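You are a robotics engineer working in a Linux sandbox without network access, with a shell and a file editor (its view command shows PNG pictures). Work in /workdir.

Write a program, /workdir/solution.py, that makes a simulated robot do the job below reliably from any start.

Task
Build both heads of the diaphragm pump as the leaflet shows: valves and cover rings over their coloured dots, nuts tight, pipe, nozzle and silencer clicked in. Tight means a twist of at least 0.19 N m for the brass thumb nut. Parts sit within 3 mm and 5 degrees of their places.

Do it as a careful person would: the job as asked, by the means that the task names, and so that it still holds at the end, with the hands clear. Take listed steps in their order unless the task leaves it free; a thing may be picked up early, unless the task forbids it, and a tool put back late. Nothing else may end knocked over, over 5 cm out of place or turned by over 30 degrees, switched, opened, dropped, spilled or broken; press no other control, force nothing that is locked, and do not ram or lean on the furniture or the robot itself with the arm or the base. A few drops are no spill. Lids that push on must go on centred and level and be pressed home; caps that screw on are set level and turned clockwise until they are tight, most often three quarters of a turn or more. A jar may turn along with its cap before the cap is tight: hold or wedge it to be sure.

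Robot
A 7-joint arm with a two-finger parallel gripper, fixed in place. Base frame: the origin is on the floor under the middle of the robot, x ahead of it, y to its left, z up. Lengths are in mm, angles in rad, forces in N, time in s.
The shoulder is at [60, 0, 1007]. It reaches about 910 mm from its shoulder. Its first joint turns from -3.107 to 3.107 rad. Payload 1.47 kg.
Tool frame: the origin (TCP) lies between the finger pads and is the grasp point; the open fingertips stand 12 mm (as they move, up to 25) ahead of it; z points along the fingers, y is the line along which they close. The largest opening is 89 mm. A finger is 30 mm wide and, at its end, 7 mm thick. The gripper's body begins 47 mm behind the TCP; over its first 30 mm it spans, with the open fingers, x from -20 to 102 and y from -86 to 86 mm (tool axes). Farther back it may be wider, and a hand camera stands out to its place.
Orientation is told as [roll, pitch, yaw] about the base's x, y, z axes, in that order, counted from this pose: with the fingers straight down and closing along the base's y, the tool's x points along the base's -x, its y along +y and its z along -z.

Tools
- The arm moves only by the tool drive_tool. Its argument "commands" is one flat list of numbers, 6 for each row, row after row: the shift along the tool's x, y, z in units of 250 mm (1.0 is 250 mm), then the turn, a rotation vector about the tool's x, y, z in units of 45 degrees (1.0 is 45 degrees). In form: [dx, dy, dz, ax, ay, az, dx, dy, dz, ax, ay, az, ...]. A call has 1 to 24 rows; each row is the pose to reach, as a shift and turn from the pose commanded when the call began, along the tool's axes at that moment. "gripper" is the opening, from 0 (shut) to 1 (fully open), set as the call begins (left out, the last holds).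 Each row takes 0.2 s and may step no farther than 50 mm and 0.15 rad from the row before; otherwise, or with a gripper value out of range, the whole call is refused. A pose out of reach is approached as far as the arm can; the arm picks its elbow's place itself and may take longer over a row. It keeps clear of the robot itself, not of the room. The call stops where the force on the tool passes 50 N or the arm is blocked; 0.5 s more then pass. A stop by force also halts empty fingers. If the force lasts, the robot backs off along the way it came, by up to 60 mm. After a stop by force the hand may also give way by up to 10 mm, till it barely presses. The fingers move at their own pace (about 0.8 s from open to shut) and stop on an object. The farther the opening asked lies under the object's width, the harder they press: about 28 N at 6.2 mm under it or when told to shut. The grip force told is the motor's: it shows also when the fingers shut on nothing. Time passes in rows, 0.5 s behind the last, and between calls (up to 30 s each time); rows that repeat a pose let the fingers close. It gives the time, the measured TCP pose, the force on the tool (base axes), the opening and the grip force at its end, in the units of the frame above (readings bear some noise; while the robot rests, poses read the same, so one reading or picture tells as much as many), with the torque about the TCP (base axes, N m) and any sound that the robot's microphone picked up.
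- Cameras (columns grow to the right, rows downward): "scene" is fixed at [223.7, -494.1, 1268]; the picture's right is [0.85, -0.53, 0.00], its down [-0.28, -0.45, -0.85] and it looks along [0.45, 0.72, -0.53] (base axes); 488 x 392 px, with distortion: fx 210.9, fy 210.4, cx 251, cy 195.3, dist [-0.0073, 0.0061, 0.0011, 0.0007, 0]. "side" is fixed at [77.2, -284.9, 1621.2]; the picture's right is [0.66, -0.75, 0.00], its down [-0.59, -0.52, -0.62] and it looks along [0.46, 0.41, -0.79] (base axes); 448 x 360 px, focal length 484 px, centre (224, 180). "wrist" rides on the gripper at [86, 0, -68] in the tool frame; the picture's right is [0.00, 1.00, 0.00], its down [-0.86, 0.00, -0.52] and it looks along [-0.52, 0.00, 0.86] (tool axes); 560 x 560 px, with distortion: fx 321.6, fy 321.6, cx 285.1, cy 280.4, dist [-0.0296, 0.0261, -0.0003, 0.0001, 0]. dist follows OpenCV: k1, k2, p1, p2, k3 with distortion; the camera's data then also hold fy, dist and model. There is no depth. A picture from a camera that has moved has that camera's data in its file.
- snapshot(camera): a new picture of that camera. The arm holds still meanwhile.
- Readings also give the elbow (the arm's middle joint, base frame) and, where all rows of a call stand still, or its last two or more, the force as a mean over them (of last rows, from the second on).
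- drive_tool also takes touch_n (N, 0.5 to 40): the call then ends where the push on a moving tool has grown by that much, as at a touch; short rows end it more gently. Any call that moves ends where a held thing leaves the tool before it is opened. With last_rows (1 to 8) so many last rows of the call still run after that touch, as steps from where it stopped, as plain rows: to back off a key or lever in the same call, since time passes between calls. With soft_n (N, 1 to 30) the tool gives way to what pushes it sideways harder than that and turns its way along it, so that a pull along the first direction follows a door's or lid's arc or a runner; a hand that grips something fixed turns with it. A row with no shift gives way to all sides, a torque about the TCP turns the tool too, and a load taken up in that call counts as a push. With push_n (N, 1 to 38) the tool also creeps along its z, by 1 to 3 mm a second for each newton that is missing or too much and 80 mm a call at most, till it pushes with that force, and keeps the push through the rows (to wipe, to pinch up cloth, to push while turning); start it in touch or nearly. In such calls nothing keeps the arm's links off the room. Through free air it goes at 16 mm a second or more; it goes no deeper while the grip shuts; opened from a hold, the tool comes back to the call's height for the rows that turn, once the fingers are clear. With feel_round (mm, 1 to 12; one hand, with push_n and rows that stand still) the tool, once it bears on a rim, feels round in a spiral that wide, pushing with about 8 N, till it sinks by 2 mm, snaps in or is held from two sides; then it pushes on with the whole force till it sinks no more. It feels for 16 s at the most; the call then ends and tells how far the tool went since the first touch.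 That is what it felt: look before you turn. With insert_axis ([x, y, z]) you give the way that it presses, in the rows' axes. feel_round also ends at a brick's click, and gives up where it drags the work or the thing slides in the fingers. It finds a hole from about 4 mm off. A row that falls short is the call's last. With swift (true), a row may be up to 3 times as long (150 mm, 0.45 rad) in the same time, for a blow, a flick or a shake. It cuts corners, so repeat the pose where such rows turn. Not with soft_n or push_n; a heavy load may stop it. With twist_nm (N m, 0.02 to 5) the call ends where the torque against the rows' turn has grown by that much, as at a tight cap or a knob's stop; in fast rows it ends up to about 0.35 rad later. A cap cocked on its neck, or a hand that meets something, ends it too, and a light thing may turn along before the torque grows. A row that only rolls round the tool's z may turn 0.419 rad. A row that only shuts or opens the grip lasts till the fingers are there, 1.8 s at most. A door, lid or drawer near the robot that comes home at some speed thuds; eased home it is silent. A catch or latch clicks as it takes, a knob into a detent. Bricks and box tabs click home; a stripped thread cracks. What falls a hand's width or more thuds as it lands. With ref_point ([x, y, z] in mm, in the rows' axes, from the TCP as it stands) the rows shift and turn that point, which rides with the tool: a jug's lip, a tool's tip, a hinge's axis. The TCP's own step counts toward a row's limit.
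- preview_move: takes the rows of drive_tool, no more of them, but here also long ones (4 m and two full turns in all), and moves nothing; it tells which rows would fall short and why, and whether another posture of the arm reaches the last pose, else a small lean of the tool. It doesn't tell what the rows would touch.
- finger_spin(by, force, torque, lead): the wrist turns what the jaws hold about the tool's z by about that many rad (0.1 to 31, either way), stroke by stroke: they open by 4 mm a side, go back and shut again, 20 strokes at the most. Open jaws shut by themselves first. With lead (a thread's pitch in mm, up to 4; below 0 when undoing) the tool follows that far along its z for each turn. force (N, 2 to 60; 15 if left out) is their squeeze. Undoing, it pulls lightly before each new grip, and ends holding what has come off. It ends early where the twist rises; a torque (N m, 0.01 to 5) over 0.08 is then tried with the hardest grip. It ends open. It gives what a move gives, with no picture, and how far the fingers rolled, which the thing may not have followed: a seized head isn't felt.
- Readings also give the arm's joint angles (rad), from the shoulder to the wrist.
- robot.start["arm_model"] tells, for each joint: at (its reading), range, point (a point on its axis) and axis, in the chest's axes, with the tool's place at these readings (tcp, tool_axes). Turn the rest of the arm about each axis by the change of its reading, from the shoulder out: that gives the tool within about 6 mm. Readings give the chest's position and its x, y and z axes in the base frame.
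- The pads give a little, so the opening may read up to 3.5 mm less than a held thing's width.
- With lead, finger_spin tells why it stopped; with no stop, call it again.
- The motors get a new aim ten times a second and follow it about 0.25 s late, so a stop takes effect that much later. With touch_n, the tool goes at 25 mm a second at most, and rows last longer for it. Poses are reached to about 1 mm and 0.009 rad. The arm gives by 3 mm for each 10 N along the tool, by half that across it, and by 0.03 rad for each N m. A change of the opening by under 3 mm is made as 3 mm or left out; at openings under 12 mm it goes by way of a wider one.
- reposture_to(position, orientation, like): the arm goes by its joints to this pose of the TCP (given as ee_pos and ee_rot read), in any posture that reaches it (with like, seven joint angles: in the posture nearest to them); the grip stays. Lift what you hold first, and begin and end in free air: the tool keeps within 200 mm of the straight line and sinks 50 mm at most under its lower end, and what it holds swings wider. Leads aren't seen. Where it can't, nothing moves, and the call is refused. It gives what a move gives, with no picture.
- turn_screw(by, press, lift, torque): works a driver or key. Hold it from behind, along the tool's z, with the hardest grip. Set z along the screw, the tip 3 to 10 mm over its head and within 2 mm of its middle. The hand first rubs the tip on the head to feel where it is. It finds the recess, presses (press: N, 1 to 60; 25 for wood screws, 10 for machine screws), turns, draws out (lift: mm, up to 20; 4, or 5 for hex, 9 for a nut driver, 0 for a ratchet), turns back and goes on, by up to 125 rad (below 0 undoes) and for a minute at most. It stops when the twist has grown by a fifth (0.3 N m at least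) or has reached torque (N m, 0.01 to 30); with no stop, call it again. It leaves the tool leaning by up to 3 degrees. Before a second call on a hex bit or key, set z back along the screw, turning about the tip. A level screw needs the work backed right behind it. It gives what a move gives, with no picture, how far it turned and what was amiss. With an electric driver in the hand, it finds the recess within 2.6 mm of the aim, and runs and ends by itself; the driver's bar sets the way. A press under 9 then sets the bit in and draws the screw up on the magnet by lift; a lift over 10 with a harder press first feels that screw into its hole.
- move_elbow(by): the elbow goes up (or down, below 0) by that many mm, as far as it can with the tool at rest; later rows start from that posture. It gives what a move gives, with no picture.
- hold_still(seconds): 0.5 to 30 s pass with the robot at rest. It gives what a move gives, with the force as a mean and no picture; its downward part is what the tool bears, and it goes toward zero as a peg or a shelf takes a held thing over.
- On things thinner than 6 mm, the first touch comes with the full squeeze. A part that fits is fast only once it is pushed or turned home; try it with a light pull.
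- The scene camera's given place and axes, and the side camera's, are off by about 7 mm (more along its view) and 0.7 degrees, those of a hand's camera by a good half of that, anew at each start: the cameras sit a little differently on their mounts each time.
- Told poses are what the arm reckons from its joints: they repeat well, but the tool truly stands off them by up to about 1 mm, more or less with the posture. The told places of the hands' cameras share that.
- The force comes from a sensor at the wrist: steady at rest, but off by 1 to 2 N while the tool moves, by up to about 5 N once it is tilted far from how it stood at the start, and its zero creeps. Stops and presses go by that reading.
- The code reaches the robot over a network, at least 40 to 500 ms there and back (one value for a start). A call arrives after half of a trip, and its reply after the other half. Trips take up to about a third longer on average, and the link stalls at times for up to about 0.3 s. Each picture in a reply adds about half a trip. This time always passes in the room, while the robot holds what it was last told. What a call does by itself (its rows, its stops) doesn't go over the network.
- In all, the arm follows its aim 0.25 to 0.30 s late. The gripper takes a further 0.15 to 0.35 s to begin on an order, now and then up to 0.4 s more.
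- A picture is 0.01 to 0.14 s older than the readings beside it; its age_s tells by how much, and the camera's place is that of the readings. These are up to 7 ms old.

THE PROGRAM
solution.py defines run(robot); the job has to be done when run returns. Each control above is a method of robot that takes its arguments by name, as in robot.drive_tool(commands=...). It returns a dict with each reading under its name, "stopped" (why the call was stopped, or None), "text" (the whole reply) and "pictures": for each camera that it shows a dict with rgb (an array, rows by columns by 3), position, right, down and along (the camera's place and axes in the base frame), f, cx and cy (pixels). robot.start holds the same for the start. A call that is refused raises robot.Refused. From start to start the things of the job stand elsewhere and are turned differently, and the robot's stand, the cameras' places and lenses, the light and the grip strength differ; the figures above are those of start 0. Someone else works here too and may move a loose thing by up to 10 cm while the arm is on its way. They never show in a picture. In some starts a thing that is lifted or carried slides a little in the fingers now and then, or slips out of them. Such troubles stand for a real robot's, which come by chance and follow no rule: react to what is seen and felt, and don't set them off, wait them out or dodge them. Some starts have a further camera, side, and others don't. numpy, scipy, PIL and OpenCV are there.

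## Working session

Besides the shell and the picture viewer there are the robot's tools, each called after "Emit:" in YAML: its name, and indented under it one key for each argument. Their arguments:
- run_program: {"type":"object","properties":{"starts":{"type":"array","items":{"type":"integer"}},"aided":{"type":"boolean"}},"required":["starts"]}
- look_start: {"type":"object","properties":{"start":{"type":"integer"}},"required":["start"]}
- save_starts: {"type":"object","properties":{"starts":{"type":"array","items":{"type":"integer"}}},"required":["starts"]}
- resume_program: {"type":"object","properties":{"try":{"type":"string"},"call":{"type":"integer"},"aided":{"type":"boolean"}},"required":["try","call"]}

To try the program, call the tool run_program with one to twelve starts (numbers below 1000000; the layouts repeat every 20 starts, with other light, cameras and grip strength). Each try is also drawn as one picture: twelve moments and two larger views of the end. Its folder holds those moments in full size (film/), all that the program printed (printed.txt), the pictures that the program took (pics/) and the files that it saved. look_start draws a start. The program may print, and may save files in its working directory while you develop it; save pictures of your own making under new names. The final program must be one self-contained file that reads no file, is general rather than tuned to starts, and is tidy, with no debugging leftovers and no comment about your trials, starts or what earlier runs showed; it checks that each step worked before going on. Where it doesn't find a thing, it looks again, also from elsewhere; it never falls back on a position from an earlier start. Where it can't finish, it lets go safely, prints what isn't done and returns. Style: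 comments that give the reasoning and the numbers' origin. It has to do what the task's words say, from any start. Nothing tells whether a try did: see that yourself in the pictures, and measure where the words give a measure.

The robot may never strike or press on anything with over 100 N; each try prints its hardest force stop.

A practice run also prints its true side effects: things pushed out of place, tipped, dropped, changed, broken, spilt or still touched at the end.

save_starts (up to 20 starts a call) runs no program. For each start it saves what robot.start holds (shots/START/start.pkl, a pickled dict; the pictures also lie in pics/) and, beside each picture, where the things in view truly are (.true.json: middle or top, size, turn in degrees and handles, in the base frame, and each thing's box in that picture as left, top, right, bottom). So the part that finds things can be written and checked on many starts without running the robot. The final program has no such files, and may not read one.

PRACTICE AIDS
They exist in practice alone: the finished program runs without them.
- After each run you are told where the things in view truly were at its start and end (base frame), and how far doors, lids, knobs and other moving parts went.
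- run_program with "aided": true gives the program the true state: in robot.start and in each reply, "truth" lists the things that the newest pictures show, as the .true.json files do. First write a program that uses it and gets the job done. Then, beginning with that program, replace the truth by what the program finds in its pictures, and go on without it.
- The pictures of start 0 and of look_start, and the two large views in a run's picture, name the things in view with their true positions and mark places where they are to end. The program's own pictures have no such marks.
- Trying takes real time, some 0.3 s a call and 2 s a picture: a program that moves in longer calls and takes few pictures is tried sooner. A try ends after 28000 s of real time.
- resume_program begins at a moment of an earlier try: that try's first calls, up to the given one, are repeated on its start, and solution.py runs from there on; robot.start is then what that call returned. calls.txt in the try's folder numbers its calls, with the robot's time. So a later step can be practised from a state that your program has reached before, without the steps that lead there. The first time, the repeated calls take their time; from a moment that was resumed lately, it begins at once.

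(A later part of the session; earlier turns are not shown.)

```bash
cd /workdir && cat src/40_arm.py src/50_planning.py
```

```text
# ---------------------------------------------------------------------------
# The arm
# ---------------------------------------------------------------------------

FULL_GAP = 89.0
EMPTY_GAP = 7.0                         # wider than a stud, narrower than any part
FINGERS_DOWN = np.diag([-1.0, 1.0, -1.0])
SHOULDER = np.array([60.0, 0.0, 1007.0])
SHORTEST, LONGEST = 150.0, 635.0        # the stretch that is used, short of the elbow's stops
LIGHT_TOUCH = 4.5                       # N; the reading is off by up to 2 N while the tool moves
FOREARM = surface(*post(0, 0, -250, 50, 60)[0], 40)
GIVE = np.array([0.15, 0.15, 0.3])      # mm for each N, by the data sheet


class Trouble(Exception):
    """A step did not go as it should."""


def tip_reach(gap):
    """How far the fingertips stand ahead of the TCP.

    The fingers swing on 55 mm links: 12 mm when open, 25 mm at the most.
    """
    return np.sqrt(55 ** 2 - (gap / 2 - 9) ** 2) - 30


@lru_cache(maxsize=None)
def hand_shape(gap):
    """The fingers and the body in the tool frame; the fingers' steps were measured by touch."""
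    tip, pad, widest = tip_reach(gap), gap / 2, 66 + 0.23 * gap
    solids = box((-20, -widest, -77), (20, widest, -47))
    for below, above, thick, wide in ((0, 6, 7, 15), (6, 42, 16, 15), (42, 55, 24, 20),
                                      (55, 59, 32, 20), (59, 63, 40, 20), (63, tip + 47, 48, 20)):
        outer = min(pad + thick, widest)
        if above > below:
            solids += box((-wide, pad, tip - above), (wide, outer, tip - below))
            solids += box((-wide, -outer, tip - above), (wide, -pad, tip - below))
    return Shape([], solids)


def hand_solids(gap):
    """The fingers, the body and the camera's bracket; the housing (felt at x = -56); the camera and the wrist."""
    return (hand_shape(gap).solids + box((20, -20, -77), (110, 20, -62)), box((-61, -62, -140), (45, 62, -77)),
            box((45, -20, -122), (110, 20, -77)) + box((-61, -62, -290), (45, 62, -140)))


@lru_cache(maxsize=None)
def hand_points(gap):
    """Points on the whole hand; near the fingers they are too close together to miss a stud."""
    return np.concatenate([surface(*solid, spacing)
                           for solids, spacing in zip(hand_solids(gap), (5, 7, 15)) for solid in solids])


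@lru_cache(maxsize=None)
def fingertip_points(gap):
    return hand_points(gap)[hand_points(gap)[:, 2] > tip_reach(gap) - 12]


@lru_cache(maxsize=None)
def hand_corners(gap):
    return np.concatenate([surface(*solid, 1000) for solids in hand_solids(gap) for solid in solids])


def tool_pose(position, yaw, pitch=0.0, roll=0.0):
    """The fingers point down; the camera looks toward yaw, and straight down at a pitch of 0.54."""
    return pose_of(position, Rotation.from_euler("ZYX", [yaw, pitch, roll]).as_matrix() @ FINGERS_DOWN)


def tool_angles(pose):
    """Yaw, pitch and roll."""
    return Rotation.from_matrix(pose[:3, :3] @ FINGERS_DOWN).as_euler("ZYX")


def bearing(position):
    return np.arctan2(position[1] - SHOULDER[1], position[0] - SHOULDER[0])


def radius_of(pose):
    return np.linalg.norm(pose[:2, 3] - SHOULDER[:2])


def angle_about(axis, start, end):
    return np.arctan2(axis @ np.cross(start, end), start @ end)


def posture(pose):
    """The joint angles for a tool pose with the elbow straight up, and the stretch of the two long links.

    Lengths and bends are from the arm's model. The forearm ends 76 mm off the
    tool's axis, on a side that depends on its own direction, hence the rounds.
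    """
    upper_arm, forearm = 297.7, 351.2
    fingers, wrist = pose[:3, 2], apply(pose, (0, 0, -246.7)) - SHOULDER
    ahead = unit(wrist * [1, 1, 0])
    for _ in range(5):
        outward = unit(ahead - (ahead @ fingers) * fingers)
        end = wrist - 76 * outward
        stretch, turn = np.linalg.norm(end), np.arctan2(end[1], end[0])
        at_shoulder, at_wrist = (np.arccos(np.clip((a * a + stretch ** 2 - b * b) / (2 * a * stretch), -1, 1))
                                 for a, b in ((upper_arm, forearm), (forearm, upper_arm)))
        slope = np.arccos(end[2] / stretch)
        upper, lower = slope - at_shoulder - 0.177, slope + at_wrist + 0.2225
        ahead = np.array([np.sin(lower) * np.cos(turn), np.sin(lower) * np.sin(turn), np.cos(lower)])
    roll = angle_about(ahead, np.array([-np.sin(turn), np.cos(turn), 0]), np.cross(ahead, fingers))
    return np.array([turn, upper, 0, lower - upper, roll, np.arccos(ahead @ fingers),
                     angle_about(fingers, outward, pose[:3, 0])]), stretch


def wrist_is_free(joints):
    """The joints stop at 3.05; the wrist locks where the sixth is straight, and flips over beyond that."""
    return abs(joints[4]) < 1.7 and 0.3 < joints[5] < 2.6 and abs(joints[6]) < 2.9


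def arm_points(pose, gap):
    """Points on the hand, and on a forearm 120 mm thick, which comes low when the hand leans."""
    turn, upper, _, bend = posture(pose)[0][:4]
    forearm = frame(yaw=turn) @ tilted(0, upper + bend)
    outward = unit(forearm[:3, 2] - (forearm[:3, 2] @ pose[:3, 2]) * pose[:3, 2])
    forearm[:3, 3] = apply(pose, (0, 0, -246.7)) - 76 * outward
    return np.vstack([apply(pose, hand_points(round(gap))), apply(forearm, FOREARM)])


def drawn_in(pose, by):
    """The pose moved toward the robot on the level."""
    angle = bearing(pose[:3, 3])
    return frame(-by * np.cos(angle), -by * np.sin(angle)) @ pose


def within_reach(pose):
    for _ in range(3):
        pose = drawn_in(pose, max(posture(pose)[1] - LONGEST, 0))
    return pose


def aimed_at(point, distance, wrist, pitch):
    """The tool pose whose camera looks at point from that distance, with about that angle in the last joint."""
    camera = tool_pose((0, 0, 0), bearing(point) + PI - wrist, pitch) @ MOUNT
    return within_reach(frame(*(point - distance * camera[:3, 2] - camera[:3, 3])) @ camera @ inverse(MOUNT))


def path_between(start, goal, step, turn_step=0.12):
    """Poses on a straight line up to goal; the hand turns the way that the last joint allows."""
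    angles = tool_angles(start)
    change, shift = tool_angles(goal) - angles, goal[:3, 3] - start[:3, 3]
    joints = posture(goal)[0] - posture(start)[0]
    change[0] = joints[0] - joints[6] + wrap(change[0] - joints[0] + joints[6])
    # The wrist, 250 mm behind the tool, cuts 3 mm off the arc where the fingers' direction turns by 0.3.
    lean = max(np.linalg.norm(pose[:2, 2]) for pose in (start, goal))
    sway = np.linalg.norm(change * (lean, 1, 1))
    count = int(np.ceil(max(np.linalg.norm(shift) / step, np.linalg.norm(change) / turn_step, sway / 0.3, 1)))
    return [tool_pose(start[:3, 3] + shift * share, *(angles + change * share))
            for share in np.arange(1, count + 1) / count]


class Arm:
    """Moves by absolute poses.

    Rows count from the commanded pose, which is kept as aim: the arm lands
    within 0.3 mm of it at random, so correcting by the readings would only add noise.
    """

    def __init__(self, robot):
        self.robot = robot
        self.correction = np.eye(4)
        self.holds = False      # whether a part should be in the fingers
        self.snaps = 0          # how many push fits have been heard to snap
        # The tool's reading stands a steady millimetre or so off the pose that
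        # the pictures tell; the first pictures measure that offset.
        self.offsets, self.offset = [], np.zeros(6)
        self.note(robot.start)

    def note(self, reply, aim=None):
        """Takes in a reply's readings. Returns why the call was stopped, or None."""
        self.reply = reply
        self.gap = reply["finger_gap"]
        self.force = np.array(reply["contact_force"], float)
        self.snaps += "snap" in str(reply.get("heard"))
        turn = Rotation.from_rotvec(self.offset[3:]) * Rotation.from_euler("xyz", reply["ee_rot"])
        self.pose = pose_of(np.array(reply["ee_pos"]) + self.offset[:3], turn.as_matrix() @ FINGERS_DOWN)
        self.aim = self.pose if aim is None or reply.get("stopped") else aim
        if self.holds and (self.gap < EMPTY_GAP or "left the tool" in (reply.get("stopped") or "")):
            self.holds = False
            raise Trouble("the part slipped out of the fingers")
        return reply.get("stopped")

    @property
    def position(self):
        return self.pose[:3, 3]

    def look(self):
        """A picture, once the arm has come to rest."""
        self.note(self.robot.hold_still(seconds=0.5), self.aim)
        view = View(self.robot.snapshot(camera="wrist")["pictures"]["wrist"], self.gap, self.correction)
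        read = Rotation.from_euler("xyz", self.reply["ee_rot"]).as_matrix() @ FINGERS_DOWN
        self.offsets.append(np.r_[view.tool[:3, 3] - self.reply["ee_pos"],
                                  Rotation.from_matrix(view.tool[:3, :3] @ read.T).as_rotvec()])
        log("    offset", self.offsets[-1] * [1, 1, 1, 1000, 1000, 1000])  #DEV
        self.pose = view.tool
        return view

    def drive(self, poses, **options):
        """One call through these poses. Returns why it stopped early, or None."""
        back = inverse(self.aim)
        rows = [np.r_[step[:3, 3] / 250, Rotation.from_matrix(step[:3, :3]).as_rotvec() / (PI / 4)]
                for step in (back @ pose for pose in poses)]
        reply = self.robot.drive_tool(commands=np.ravel(rows).tolist(), **options)
        is_short = "out of reach" in reply["text"]
        stopped = self.note(reply, None if is_short or "push_n" in options else poses[-1])
        log("   drive", len(rows), options, self.position, self.position - poses[-1][:3, 3], self.force, self.gap, np.array(self.reply["joint angles"])[[2, 3, 6]], extra(self.reply))  #DEV
        if is_short:
            raise Trouble("a pose was out of reach")
        return stopped

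    def move(self, goal, step=40.0, **options):
        """Goes to goal, step mm a row. Returns why it stopped early, or None."""
        while True:
            path = path_between(self.aim, goal, step)
            # The last pose is repeated, so that the lagging arm has arrived when it is read.
            stopped = self.drive(path + path[-1:] if len(path) < 24 else path[:22], **options)
            if stopped or len(path) < 24:
                return stopped

    def go(self, goal, step=40.0, **options):
        """A move on which nothing should be met."""
        stopped = self.move(goal, step, **options)
        if stopped:
            raise Trouble(f"a move was stopped: {stopped}")

    def shift(self, by):
        """Shifts the aim, so that a push which is already there is kept."""
        return self.drive([frame(*by) @ self.aim] * 2)

    def set_gap(self, gap):
        self.drive([self.aim], gripper=float(np.clip(gap / FULL_GAP, 0, 1)))

    def swing(self, goal):
        """Goes to goal by the joints. Rows would let the elbow drift sideways and down."""
        self.offset = np.mean(self.offsets, axis=0) if self.offsets else self.offset
        read = pose_of(goal[:3, 3] - self.offset[:3], Rotation.from_rotvec(-self.offset[3:]).as_matrix() @ goal[:3, :3])
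        stopped = self.note(self.robot.reposture_to(
            position=read[:3, 3].tolist(), orientation=tool_angles(read)[::-1].tolist(),
            like=posture(goal)[0].tolist()), goal)
        log("   swing", self.position, self.position - goal[:3, 3], self.gap, np.array(self.reply["joint angles"]) - posture(goal)[0], self.reply["clock"], extra(self.reply))  #DEV
        if stopped:
            raise Trouble(f"a move was stopped: {stopped}")

    def glide(self, goal):
        """Swings to goal in legs so short that they stay within about 6 mm of the straight line."""
        for pose in path_between(self.aim, goal, 120, 0.9):
            self.swing(pose)


# ---------------------------------------------------------------------------
# Choosing grips
# ---------------------------------------------------------------------------

HOVER = 25      # mm between the fingertips and a part while the camera looks at it
# The robot's own column, as wide as it looks in the pictures.
COLUMN = (Shape([], post(30, 0, 0, 1100, 110)), np.eye(4))


class Grip:
    """A way to hold a part: tool is the tool's pose in the part's frame, width what the fingers close on."""

    def __init__(self, kind, tool, width, margin, cost, is_upright=False, suits_fitting=False):
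        self.kind, self.tool, self.width = kind, tool, width
        self.is_upright, self.suits_fitting = is_upright, suits_fitting
        self.opening, self.release = round(width + 2 * margin), round(width + 6)
        self.cost = cost + 0.4 * (6 - margin)

    def retreat(self, pose, room):
        """The shift that takes the fingertips room mm clear of the part at pose.

        It goes straight up, or else along the fingers, which may reach under the part.
        """
        tool = pose @ self.tool
        way = np.array([0, 0, 1.0]) if self.is_upright else -tool[:3, 2]
        depth = np.max((apply(pose, self.kind.shape.skin) - apply(tool, (0, 0, tip_reach(self.width)))) @ way)
        return frame(*way * (depth + room))


@lru_cache(maxsize=None)
def upright_grips(kind):
    """The grips from above, the best first. The fingers close along the part's x (the pipe's y).

    The cost rises as the hold gets shallower, more slanted or more off
    centre. Only the plates can be taken off centre or with a roll.
    """
    grips = []
    rolls, alongs = ((0, -0.12, 0.12), (0, -25, 25)) if kind.is_plate else ((0,), (0,))
    yaws = (0,) if kind is PIPE else (PI / 2, -PI / 2) if kind.period == 2 * PI else (PI / 2,)
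    for tips, margin, pitch, roll, along, yaw in product(kind.tips, (6, 3), np.arange(-5, 6) * 0.15, rolls, alongs, yaws):
        height = tips + abs(np.sin(roll)) * (kind.width / 2 + margin + 7)
        # A pitched hand moves sideways till the part is near the fingertips' lower corner.
        shift = along + np.clip(27 * pitch, -8, 8)
        tool = tool_pose((0, 0, height), yaw, pitch, roll) @ frame(shift, 0, -tip_reach(kind.width))
        cost = 0.15 * (height - kind.tips[0]) + 6 * abs(pitch) + 20 * abs(roll) + 0.06 * abs(along)
        # A nut is spun about the tool's axis, so it has to be held square.
        suits_fitting = roll == 0 and along == 0 and abs(pitch) < (0.1 if kind is NUT else 0.2)
        grips.append(Grip(kind, tool, kind.width, margin, cost, True, suits_fitting))
    return sorted(grips, key=lambda grip: grip.cost)


def hold_grips(kind):
    """The grips from all round the holds; the hold lies depth mm up the pad and across mm off its middle."""
    for (point, axis, width), angle in product(kind.holds, np.arange(0, 2 * PI, 0.1)):
        hold = frame(*point) @ tilted(0, PI / 4 * axis) @ tool_pose((0, 0, 0), PI / 2, angle)
        off_centre = np.linalg.norm(point - kind.middle) / kind.radius
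        for across, depth, margin in product((0, -5, 5, -8, 8, -11, 11), (3.5, 5, 8, 13), (6, 3)):
            tool = hold.copy()
            tool[:3, 3] = apply(hold, (across, 0, depth - tip_reach(width)))
            yield Grip(kind, tool, width, margin, 8 + 2 * off_centre + 6 / depth + 0.06 * abs(across))


def lean_cost(tool, width, bench):
    """How awkward the hand's lean is; infinite if its shut fingers or its camera would touch the bench."""
    if tool[2, 2] > -0.3 or abs(tool[2, 1]) > 0.35:
        return np.inf
    lowest = tool[2, 3] + np.min(hand_corners(round(width)) @ tool[2, :3]) - bench
    return 2 * np.arccos(min(-tool[2, 2], 1)) ** 4 + np.exp(1.2 - lowest) if lowest > 1.2 else np.inf


def pose_cost(tool, gap, obstacles, target):
    """How awkward a tool pose is; infinite if it is out of reach or the hand would touch something.

    Everything stands on the bench, so the way straight down to a free pose is free too.
    target is the place that the camera should see from 30 mm higher.
    """
    joints, stretch = posture(tool)
    if not wrist_is_free(joints) or not SHORTEST <= stretch <= LONGEST:
        return np.inf
    room = clearances(arm_points(tool, gap), obstacles, 14)
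    if np.any(room < 1):
        return np.inf
    eye = apply(raised(tool, 30), MOUNT[:3, 3])
    hidden = any(shape.hides(apply(inverse(pose), [target]), apply(inverse(pose), eye), 0)[0]
                 for shape, pose in obstacles)
    return 3 * np.sum(np.exp(-room / 4)) + (joints[6] / 2.7) ** 4 + 3 * hidden


def passes_part(grip):
    """Whether the hand gets past the part itself, and the fingers then meet only its hold."""
    skin = apply(inverse(grip.tool), grip.kind.shape.skin)
    swept = np.vstack([skin + (0, 0, way) for way in range(0, 60, 6)])
    return grip.is_upright or not (hand_shape(grip.opening).distances(swept, 2)
                                   or hand_shape(round(grip.width + 3)).distances(skin, 0.5))


class Site:
    """A place where the hand takes or leaves a part, with the things round it.

    frames are those of the part that its symmetry makes equal.
    """

    def __init__(self, kind, pose, obstacles, bench, seat=None):
        self.kind, self.pose, self.obstacles, self.bench, self.seat = kind, pose, obstacles, bench, seat
        self.frames = [pose @ frame(yaw=yaw) for yaw in np.arange(0, 2 * PI - 0.01, kind.period or PI / 12)]
        top = apply(pose, kind.shape.skin)[:, 2].max()
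        self.target = np.r_[apply(pose, kind.middle)[:2], pose[2, 3] + seat.entry - kind.below + 1 if seat else top]
        self.neighbours = [thing for thing in obstacles if clearance(apply(pose, kind.shape.corners), [thing], 50) < 50]
        self.rated = {}

    def cost_of(self, grip, pose):
        tool, gap = pose @ grip.tool, grip.release if self.seat else grip.opening
        cost = lean_cost(tool, grip.width, self.bench)
        # Most grips fail at the fingertips, which are quick to test.
        if cost == np.inf or clearance(apply(tool, fingertip_points(gap)), self.neighbours, 1) < 1:
            return np.inf
        cost += pose_cost(tool, gap, self.obstacles, self.target)
        if cost < np.inf and not grip.is_upright:
            cost += pose_cost(grip.retreat(pose, HOVER) @ tool, gap, self.obstacles, self.target) / 4
        return cost

    def rate(self, grip):
        """The cost of the grip here, and the part's frame in which it costs that."""
        if grip not in self.rated:
            self.rated[grip] = min(((self.cost_of(grip, pose), pose) for pose in self.frames), key=itemgetter(0))
        return self.rated[grip]


class Plan:
    """The best upright grip that suits all the sites; poses are the part's frames there."""

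    def __init__(self, sites):
        self.sites, self.cost, self.grip, self.poses = sites, np.inf, None, []
        is_fitting = any(site.seat for site in sites)
        for grip in upright_grips(sites[0].kind):
            if grip.suits_fitting or not is_fitting:
                cost = grip.cost
                for site in sites:
                    cost += site.rate(grip)[0] if cost < self.cost else 0
                if cost < self.cost:
                    self.cost, self.grip, self.poses = cost, grip, [site.rate(grip)[1] for site in sites]


@lru_cache(maxsize=None)
def ways_to_rest(kind):
    """For each of its rests: all (cost, grip, part's frame) to hold it so over the origin of a bare bench."""
    grips, ways = upright_grips(kind) + list(hold_grips(kind)), []
    for tilts in kind.rests:
        rated = []
        for choice, tilt in enumerate(tilts):
            pose = resting(kind, tilted(tilt))
            rated += [(grip.cost + choice + lean_cost(turned @ grip.tool, grip.width, 0), grip, turned)
                      for turned in (pose, pose @ frame(yaw=PI)) for grip in grips]
        ways.append(sorted((way for way in rated if way[0] < np.inf), key=itemgetter(0)))
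    return ways


def best_way(ways, site):
    """Of these ways to put a part down, the (grip, frame) that best suits taking it at site, or None."""
    least, best = np.inf, None
    for cost, grip, pose in ways:
        if cost < least and cost + site.rate(grip)[0] < least and passes_part(grip):
            least, best = cost + site.rate(grip)[0], (grip, pose)
    return best


@lru_cache(maxsize=None)
def turning_grips(kind, rest):
    """The best few grips to turn the part from that rest to the one before it, where nothing is in the way.

    A quarter turn needs the whole range of the hand: it leans about 60 degrees
    with the camera up, and about 30 with the camera down.
    """
    after, before = ways_to_rest(kind)[rest - 1:rest + 1]
    onward = {grip: cost for cost, grip, _ in reversed(after)}
    both = sorted(((cost + onward[grip], grip) for cost, grip, _ in before if grip in onward), key=itemgetter(0))
    return list(islice((grip for _, grip in both if passes_part(grip)), 8))
```

```bash
cd /workdir && cat src/60_bench.py
```

```text
# ---------------------------------------------------------------------------
# What stands where
# ---------------------------------------------------------------------------

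class Part:
    """A part that is not fitted yet; pocket is its place on the tray, as long as it stands there."""

    def __init__(self, kind, pose, pocket=None):
        self.kind, self.pose, self.pocket = kind, pose, pocket
        self.is_fast = False        # whether it has been screwed tight or has snapped in
        self.pressings = 0

    @property
    def is_upright(self):
        return lean_of(self.pose) < 0.1


def assembly_of(seats):
    shape = CASE
    for seat in seats:
        shape = shape.joined(seat.kind.shape, seat.offset)
    return shape


class Bench:
    """The poses of the crankcase, the tray, the leaflet and the parts.

    The loose parts' poses are known; the lost ones have the pose where they were last, or None.
    """

    def __init__(self):
        self.steps, self.fitted = leaflet_steps(), []
        self.z, self.case, self.tray, self.leaflets = BENCH_Z, None, None, []
        self.is_measured = False        # whether z and the camera have been calibrated
        self.loose, self.lost = [Part(kind, None, np.array([x, y, TRAY_H])) for kind, x, y in POCKETS], []
        self.first_views, self.first_things, self.work_area = None, None, None
        self.searched = []      # places where a close look has found nothing

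    def open_seats(self):
        """Those of the first step that is not done."""
        steps = ([seat for seat in step if seat not in self.fitted] for step in self.steps)
        return next((seats for seats in steps if seats), [])

    def things(self, without=None, fitted=None):
        """The shapes and poses of all that the hand can pass over."""
        things = ([(assembly_of(self.fitted if fitted is None else fitted), self.case), (TRAY, self.tray)]
                  + [(part.kind.shape, part.pose) for part in self.loose if part is not without])
        return [(shape, pose) for shape, pose in things if pose is not None]

    def walls(self):
        """What the hand has to go round."""
        return [(LEAFLET, pose) for pose in self.leaflets] + [COLUMN]

    def obstacles(self, without=None, fitted=None):
        return self.things(without, fitted) + self.walls()

    def middles(self):
        return np.array([apply(part.pose, part.kind.middle) for part in self.loose]
                        + [apply(self.case @ seat.pose, seat.kind.middle) for seat in self.fitted]).reshape(-1, 3)

    def take(self, part):
        self.loose, self.lost = ([other for other in parts if other is not part] for parts in (self.loose, self.lost))
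        part.pocket = None

    def lose(self, part, pose):
        self.take(part)
        part.pose = pose
        self.lost.append(part)

    def leave(self, part, pose):
        self.take(part)
        part.pose = pose
        self.loose.append(part)

    # -- Reading a survey ---------------------------------------------------

    def find_case(self, views, correction):
        """Tries where it stood before, then the places that look like it, with the plates that it bears.

        The arm's errors differ with its posture, so each survey gets a camera
        correction of its own, which is returned.
        """
        plates = [item for seat in self.fitted if seat.kind.is_plate for item in shifted(seat.kind.patches, seat.offset)]
        pattern = Pattern(CASE_PATCHES + plates, DECK + 20 * bool(plates), 4, 2 * PI, (0.6, 1, 1), border=3)
        guesses = [pose for _, pose in candidates(views, pattern, self.z, 0.3)[:40]]
        for guess in guesses if self.case is None else [self.case] + guesses:
            found, case, share = calibrate(views, assembly_of(self.fitted), guess, correction, 1)
            log("   case?", guess[:2, 3], np.degrees(yaw_of(guess)), share, found[:3, 3])  #DEV
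            # The pump shows over 0.8 of its edges, other places under 0.3.
            if share > 0.55:
                # A close look is better than a survey, which may be 3 mm off.
                if self.case is None or apart(case, self.case) > 4 or abs(yaw_of(inverse(case) @ self.case)) > 0.02:
                    self.case = frame(*case[:2, 3], self.z, yaw_of(case))
                return found
        raise Trouble("the crankcase was not found")

    def find_tray(self, views):
        """Finds the leaflet, and the tray with the parts that stand in it."""
        others = [(assembly_of(self.fitted), self.case)]
        self.leaflets = find_leaflet(views, self.z, others) or self.leaflets
        others += self.walls()
        parts, shape, patches = [part for part in self.loose if part.pocket is not None], TRAY, TRAY_PATCHES
        for part in parts:
            shape, patches = shape.joined(part.kind.shape, part.pocket), patches + shifted(part.kind.patches, part.pocket)
        known = Fit(views, shape, self.tray, [3, 3, 0, 0, 0, 0.03], others) if self.tray is not None else None
        found = [known.pose] if known and known.share > 0.6 else find(
            views, shape, Pattern(patches, TRAY_H + 5, 4, 2 * PI), self.z, others, 1)
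        if not found:
            raise Trouble("the tray was not found")
        self.tray = found[0]
        for part in parts:
            part.pose = self.tray @ frame(*part.pocket)

    def find_parts(self, views):
        """Finds the parts as they were laid out; the larger go first, since they bear spots like the small ones."""
        wanted = [seat.kind for step in self.steps for seat in step]
        for kind in (BLUE_COVER, SILVER_COVER, BLOCK, NUT, GREEN_VALVE, RED_VALVE):
            log("  find", kind.name)  #DEV
            poses = find(views, kind.shape, kind.pattern, self.z, self.obstacles(), wanted.count(kind))
            self.loose += [Part(kind, pose) for pose in poses]
            self.lost += [Part(kind, None) for _ in range(wanted.count(kind) - len(poses))]
        self.first_views, self.first_things = views, self.things()
        # Whatever lies within the ring of these things is bench.
        corners = [apply(pose, (s * 210, 0, 0))[:2] for pose in self.leaflets for s in SIDES]
        self.work_area = cv2.convexHull(np.float32([pose[:2, 3] for _, pose in self.first_things] + corners))

    def check_parts(self, views):
        """Gives up the parts that a later survey doesn't show in their places."""
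        for part in list(self.loose):
            fit = Fit(views, part.kind.shape, part.pose, [2, 2, 0, 0, 0, 0.02], self.obstacles(part),
                      level_pivot(part.kind, part.pose), (3, 2, 1.5))
            log("   check", part.kind.name, part.pose[:2, 3], fit.step[:2], fit.share, fit.count)  #DEV
            if fit.share < 0.5 or np.linalg.norm(fit.step[:2]) > 4:
                self.lose(part, part.pose)

    def likely_feet(self, views, part):
        """Where to look for a lost part, the likeliest place first.

        That is where its colours show now and didn't at first, on the bench or
        on top of something, and not far from where it was last.
        """
        pattern, things = part.kind.pattern, self.things()
        scores, yaws = match_pattern(views, pattern, self.z, things + self.walls(), things)
        before = match_pattern(self.first_views, pattern, self.z, self.first_things + self.walls(), self.first_things)[0]
        scores -= 0.5 * np.maximum(cv2.dilate(before, np.ones((5, 5))), 0)
        last, rated = None, []
        if part.pose is not None:
            last = foot_of(part.kind, part.pose)
            last[2] = min(last[2], ground(last[:1], last[1:2], self.z, things)[0])
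            seats = [self.case @ seat.pose for seat in self.open_seats() if seat.kind is part.kind]
            rated = [(0.3, last)] + [(0.6, foot_of(part.kind, seat)) for seat in seats if apart(seat, part.pose) < 8]
        for score, pose in peaks(scores, yaws, pattern, self.z, 0.15):
            if radius_of(pose) < 850:
                foot = np.r_[pose[:2, 3], ground(pose[:1, 3], pose[1:2, 3], self.z, things)]
                rated.append((score - (0 if last is None else np.linalg.norm(foot - last) / 800), foot))
        rated = [(score - 0.3 * sum(np.linalg.norm(foot - other) < 8 for other in self.searched), foot)
                 for score, foot in rated]
        log("   likely", part.kind.name, [(round(float(a), 2), b.round().tolist()) for a, b in sorted(rated, key=itemgetter(0), reverse=True)[:5]])  #DEV
        return [foot for _, foot in sorted(rated, key=itemgetter(0), reverse=True)]

    # -- Choosing the next move ---------------------------------------------

    def site_of(self, part, fitted=None):
        return Site(part.kind, part.pose, self.obstacles(part, fitted), self.z)

    def seat_site(self, seat, part):
        return Site(seat.kind, self.case @ seat.pose, self.obstacles(part), self.z, seat)

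    def seat_under(self, part):
        """The open seat that the part has already entered, or None."""
        for seat in self.open_seats():
            off = inverse(self.case @ seat.pose) @ part.pose
            is_turned = part.kind.period and abs(wrap(yaw_of(off) * 2 * PI / part.kind.period)) > 0.2
            if (seat.kind is part.kind and part.is_upright and not is_turned
                    and np.linalg.norm(off[:2, 3]) < 3.5 and off[2, 3] < seat.rest + 2.5):
                return seat
        return None

    def choose(self):
        """A part for an open seat, and the plan to fit it (None if it has to be moved aside first).

        A fallen part goes first; then the one nearest to the crankcase, since the heads will only grow over it.
        """
        seats = self.open_seats()
        parts = sorted((part for part in self.loose if any(seat.kind is part.kind for seat in seats)),
                       key=lambda part: (part.is_upright, clearance(part.pose[None, :3, 3], [(CASE, self.case)], 1000)))
        if not parts:
            raise Trouble(f"no {seats[0].kind.name} was found")
        options = []
        for part in parts:
            source = self.site_of(part)
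            plan = min((Plan([source, self.seat_site(seat, part)]) for seat in seats if seat.kind is part.kind),
                       key=lambda plan: plan.cost)
            if not part.is_upright or plan.grip and plan.grip.cost + source.rate(plan.grip)[0] < 4.5:
                return part, plan if plan.grip else None
            options.append((part, plan))
        part, plan = min(options, key=lambda option: option[1].cost)
        if plan.grip:
            return part, plan
        return min(parts, key=lambda part: Plan([self.site_of(part)]).cost), None

    def crowded_part(self):
        """A part that is clearly easier to take now than when its step comes, or None."""
        for number, step in enumerate(self.steps):
            built = [seat for earlier in self.steps[:number] for seat in earlier]
            for part in self.loose:
                if part.pocket is None and part.kind in [seat.kind for seat in step]:
                    later = Plan([self.site_of(part, built)]).cost
                    if later > 3 and Plan([self.site_of(part)]).cost < later - 1:
                        return part
        return None

    def free_spots(self, part):
        """Costs and poses of spots with room round them, well inside the work area and easy to reach."""
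        obstacles, rated = self.obstacles(part), []
        for x, y in product(range(0, 700, 20), range(-600, 600, 20)):
            spot, inside = frame(x, y, self.z), cv2.pointPolygonTest(self.work_area, (x, y), True)
            if inside > 15 and 280 < radius_of(spot) < 640:
                room = clearance(np.array([[x, y, self.z + 10]]), obstacles, min(inside + 60, 110))
                if room > part.kind.radius + 6:
                    rated.append((0.001 * apart(spot, part.pose) - 0.05 * room, spot))
        spots = []
        for cost, spot in sorted(rated, key=itemgetter(0)):
            if all(apart(spot, other) > 45 for _, other in spots):
                spots.append((cost, spot))
        return spots[:14]

    def place_for(self, part, grip, pose, rest=None):
        """The best place to leave the part from that grip, or None; pose is its frame over the bench's origin.

        With rest given, the next move counts too: fitting the part, or turning it further.
        """
        seat = next(seat for step in self.steps for seat in step if seat.kind is part.kind and seat not in self.fitted)
        obstacles, target = self.obstacles(part), self.seat_site(seat, part)
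        sites = [(cost, Site(part.kind, spot @ frame(yaw=yaw) @ pose, obstacles, self.z))
                 for cost, spot in self.free_spots(part) for yaw in np.arange(16) * PI / 8]
        rated = sorted(((cost + site.cost_of(grip, site.pose), site) for cost, site in sites), key=itemgetter(0))
        rated, options = [(cost, site) for cost, site in rated if cost < np.inf], []
        for cost, site in rated if rest is not None else ():
            if len(options) < 6:
                cost += (min(site.rate(onward)[0] for onward in turning_grips(part.kind, rest)) if rest
                         else Plan([site, target]).cost)
                options += [(cost, site)] if cost < np.inf else []
        return min(options or rated, key=itemgetter(0))[1].pose if rated else None

    def plan_aside(self, part):
        """A grip, and the part's frames where it lies and on a free spot; or None if it can't be taken.

        It ends as nearly upright as one grip can turn it.
        """
        source = self.site_of(part)
        for rest, ways in enumerate(ways_to_rest(part.kind)):
            grip, pose = best_way(ways, source) or (None, None)
            end = self.place_for(part, grip, pose, rest) if grip else None
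            if end is not None:
                log("   aside plan", rest, grip.cost, source.rate(grip)[0], grip.width, [np.degrees(tool_angles(q @ grip.tool)).round() for q in (source.rate(grip)[1], end)])  #DEV
                return grip, source.rate(grip)[1], end
        return None

    def neighbours(self, part):
        """The loose parts that may keep the fingers off it, the nearest first."""
        skin = apply(part.pose, part.kind.shape.skin)
        rated = [(clearance(skin, [(other.kind.shape, other.pose)], 40), other) for other in self.loose]
        return [other for room, other in sorted(rated, key=itemgetter(0)) if room < 40 and other is not part]
```

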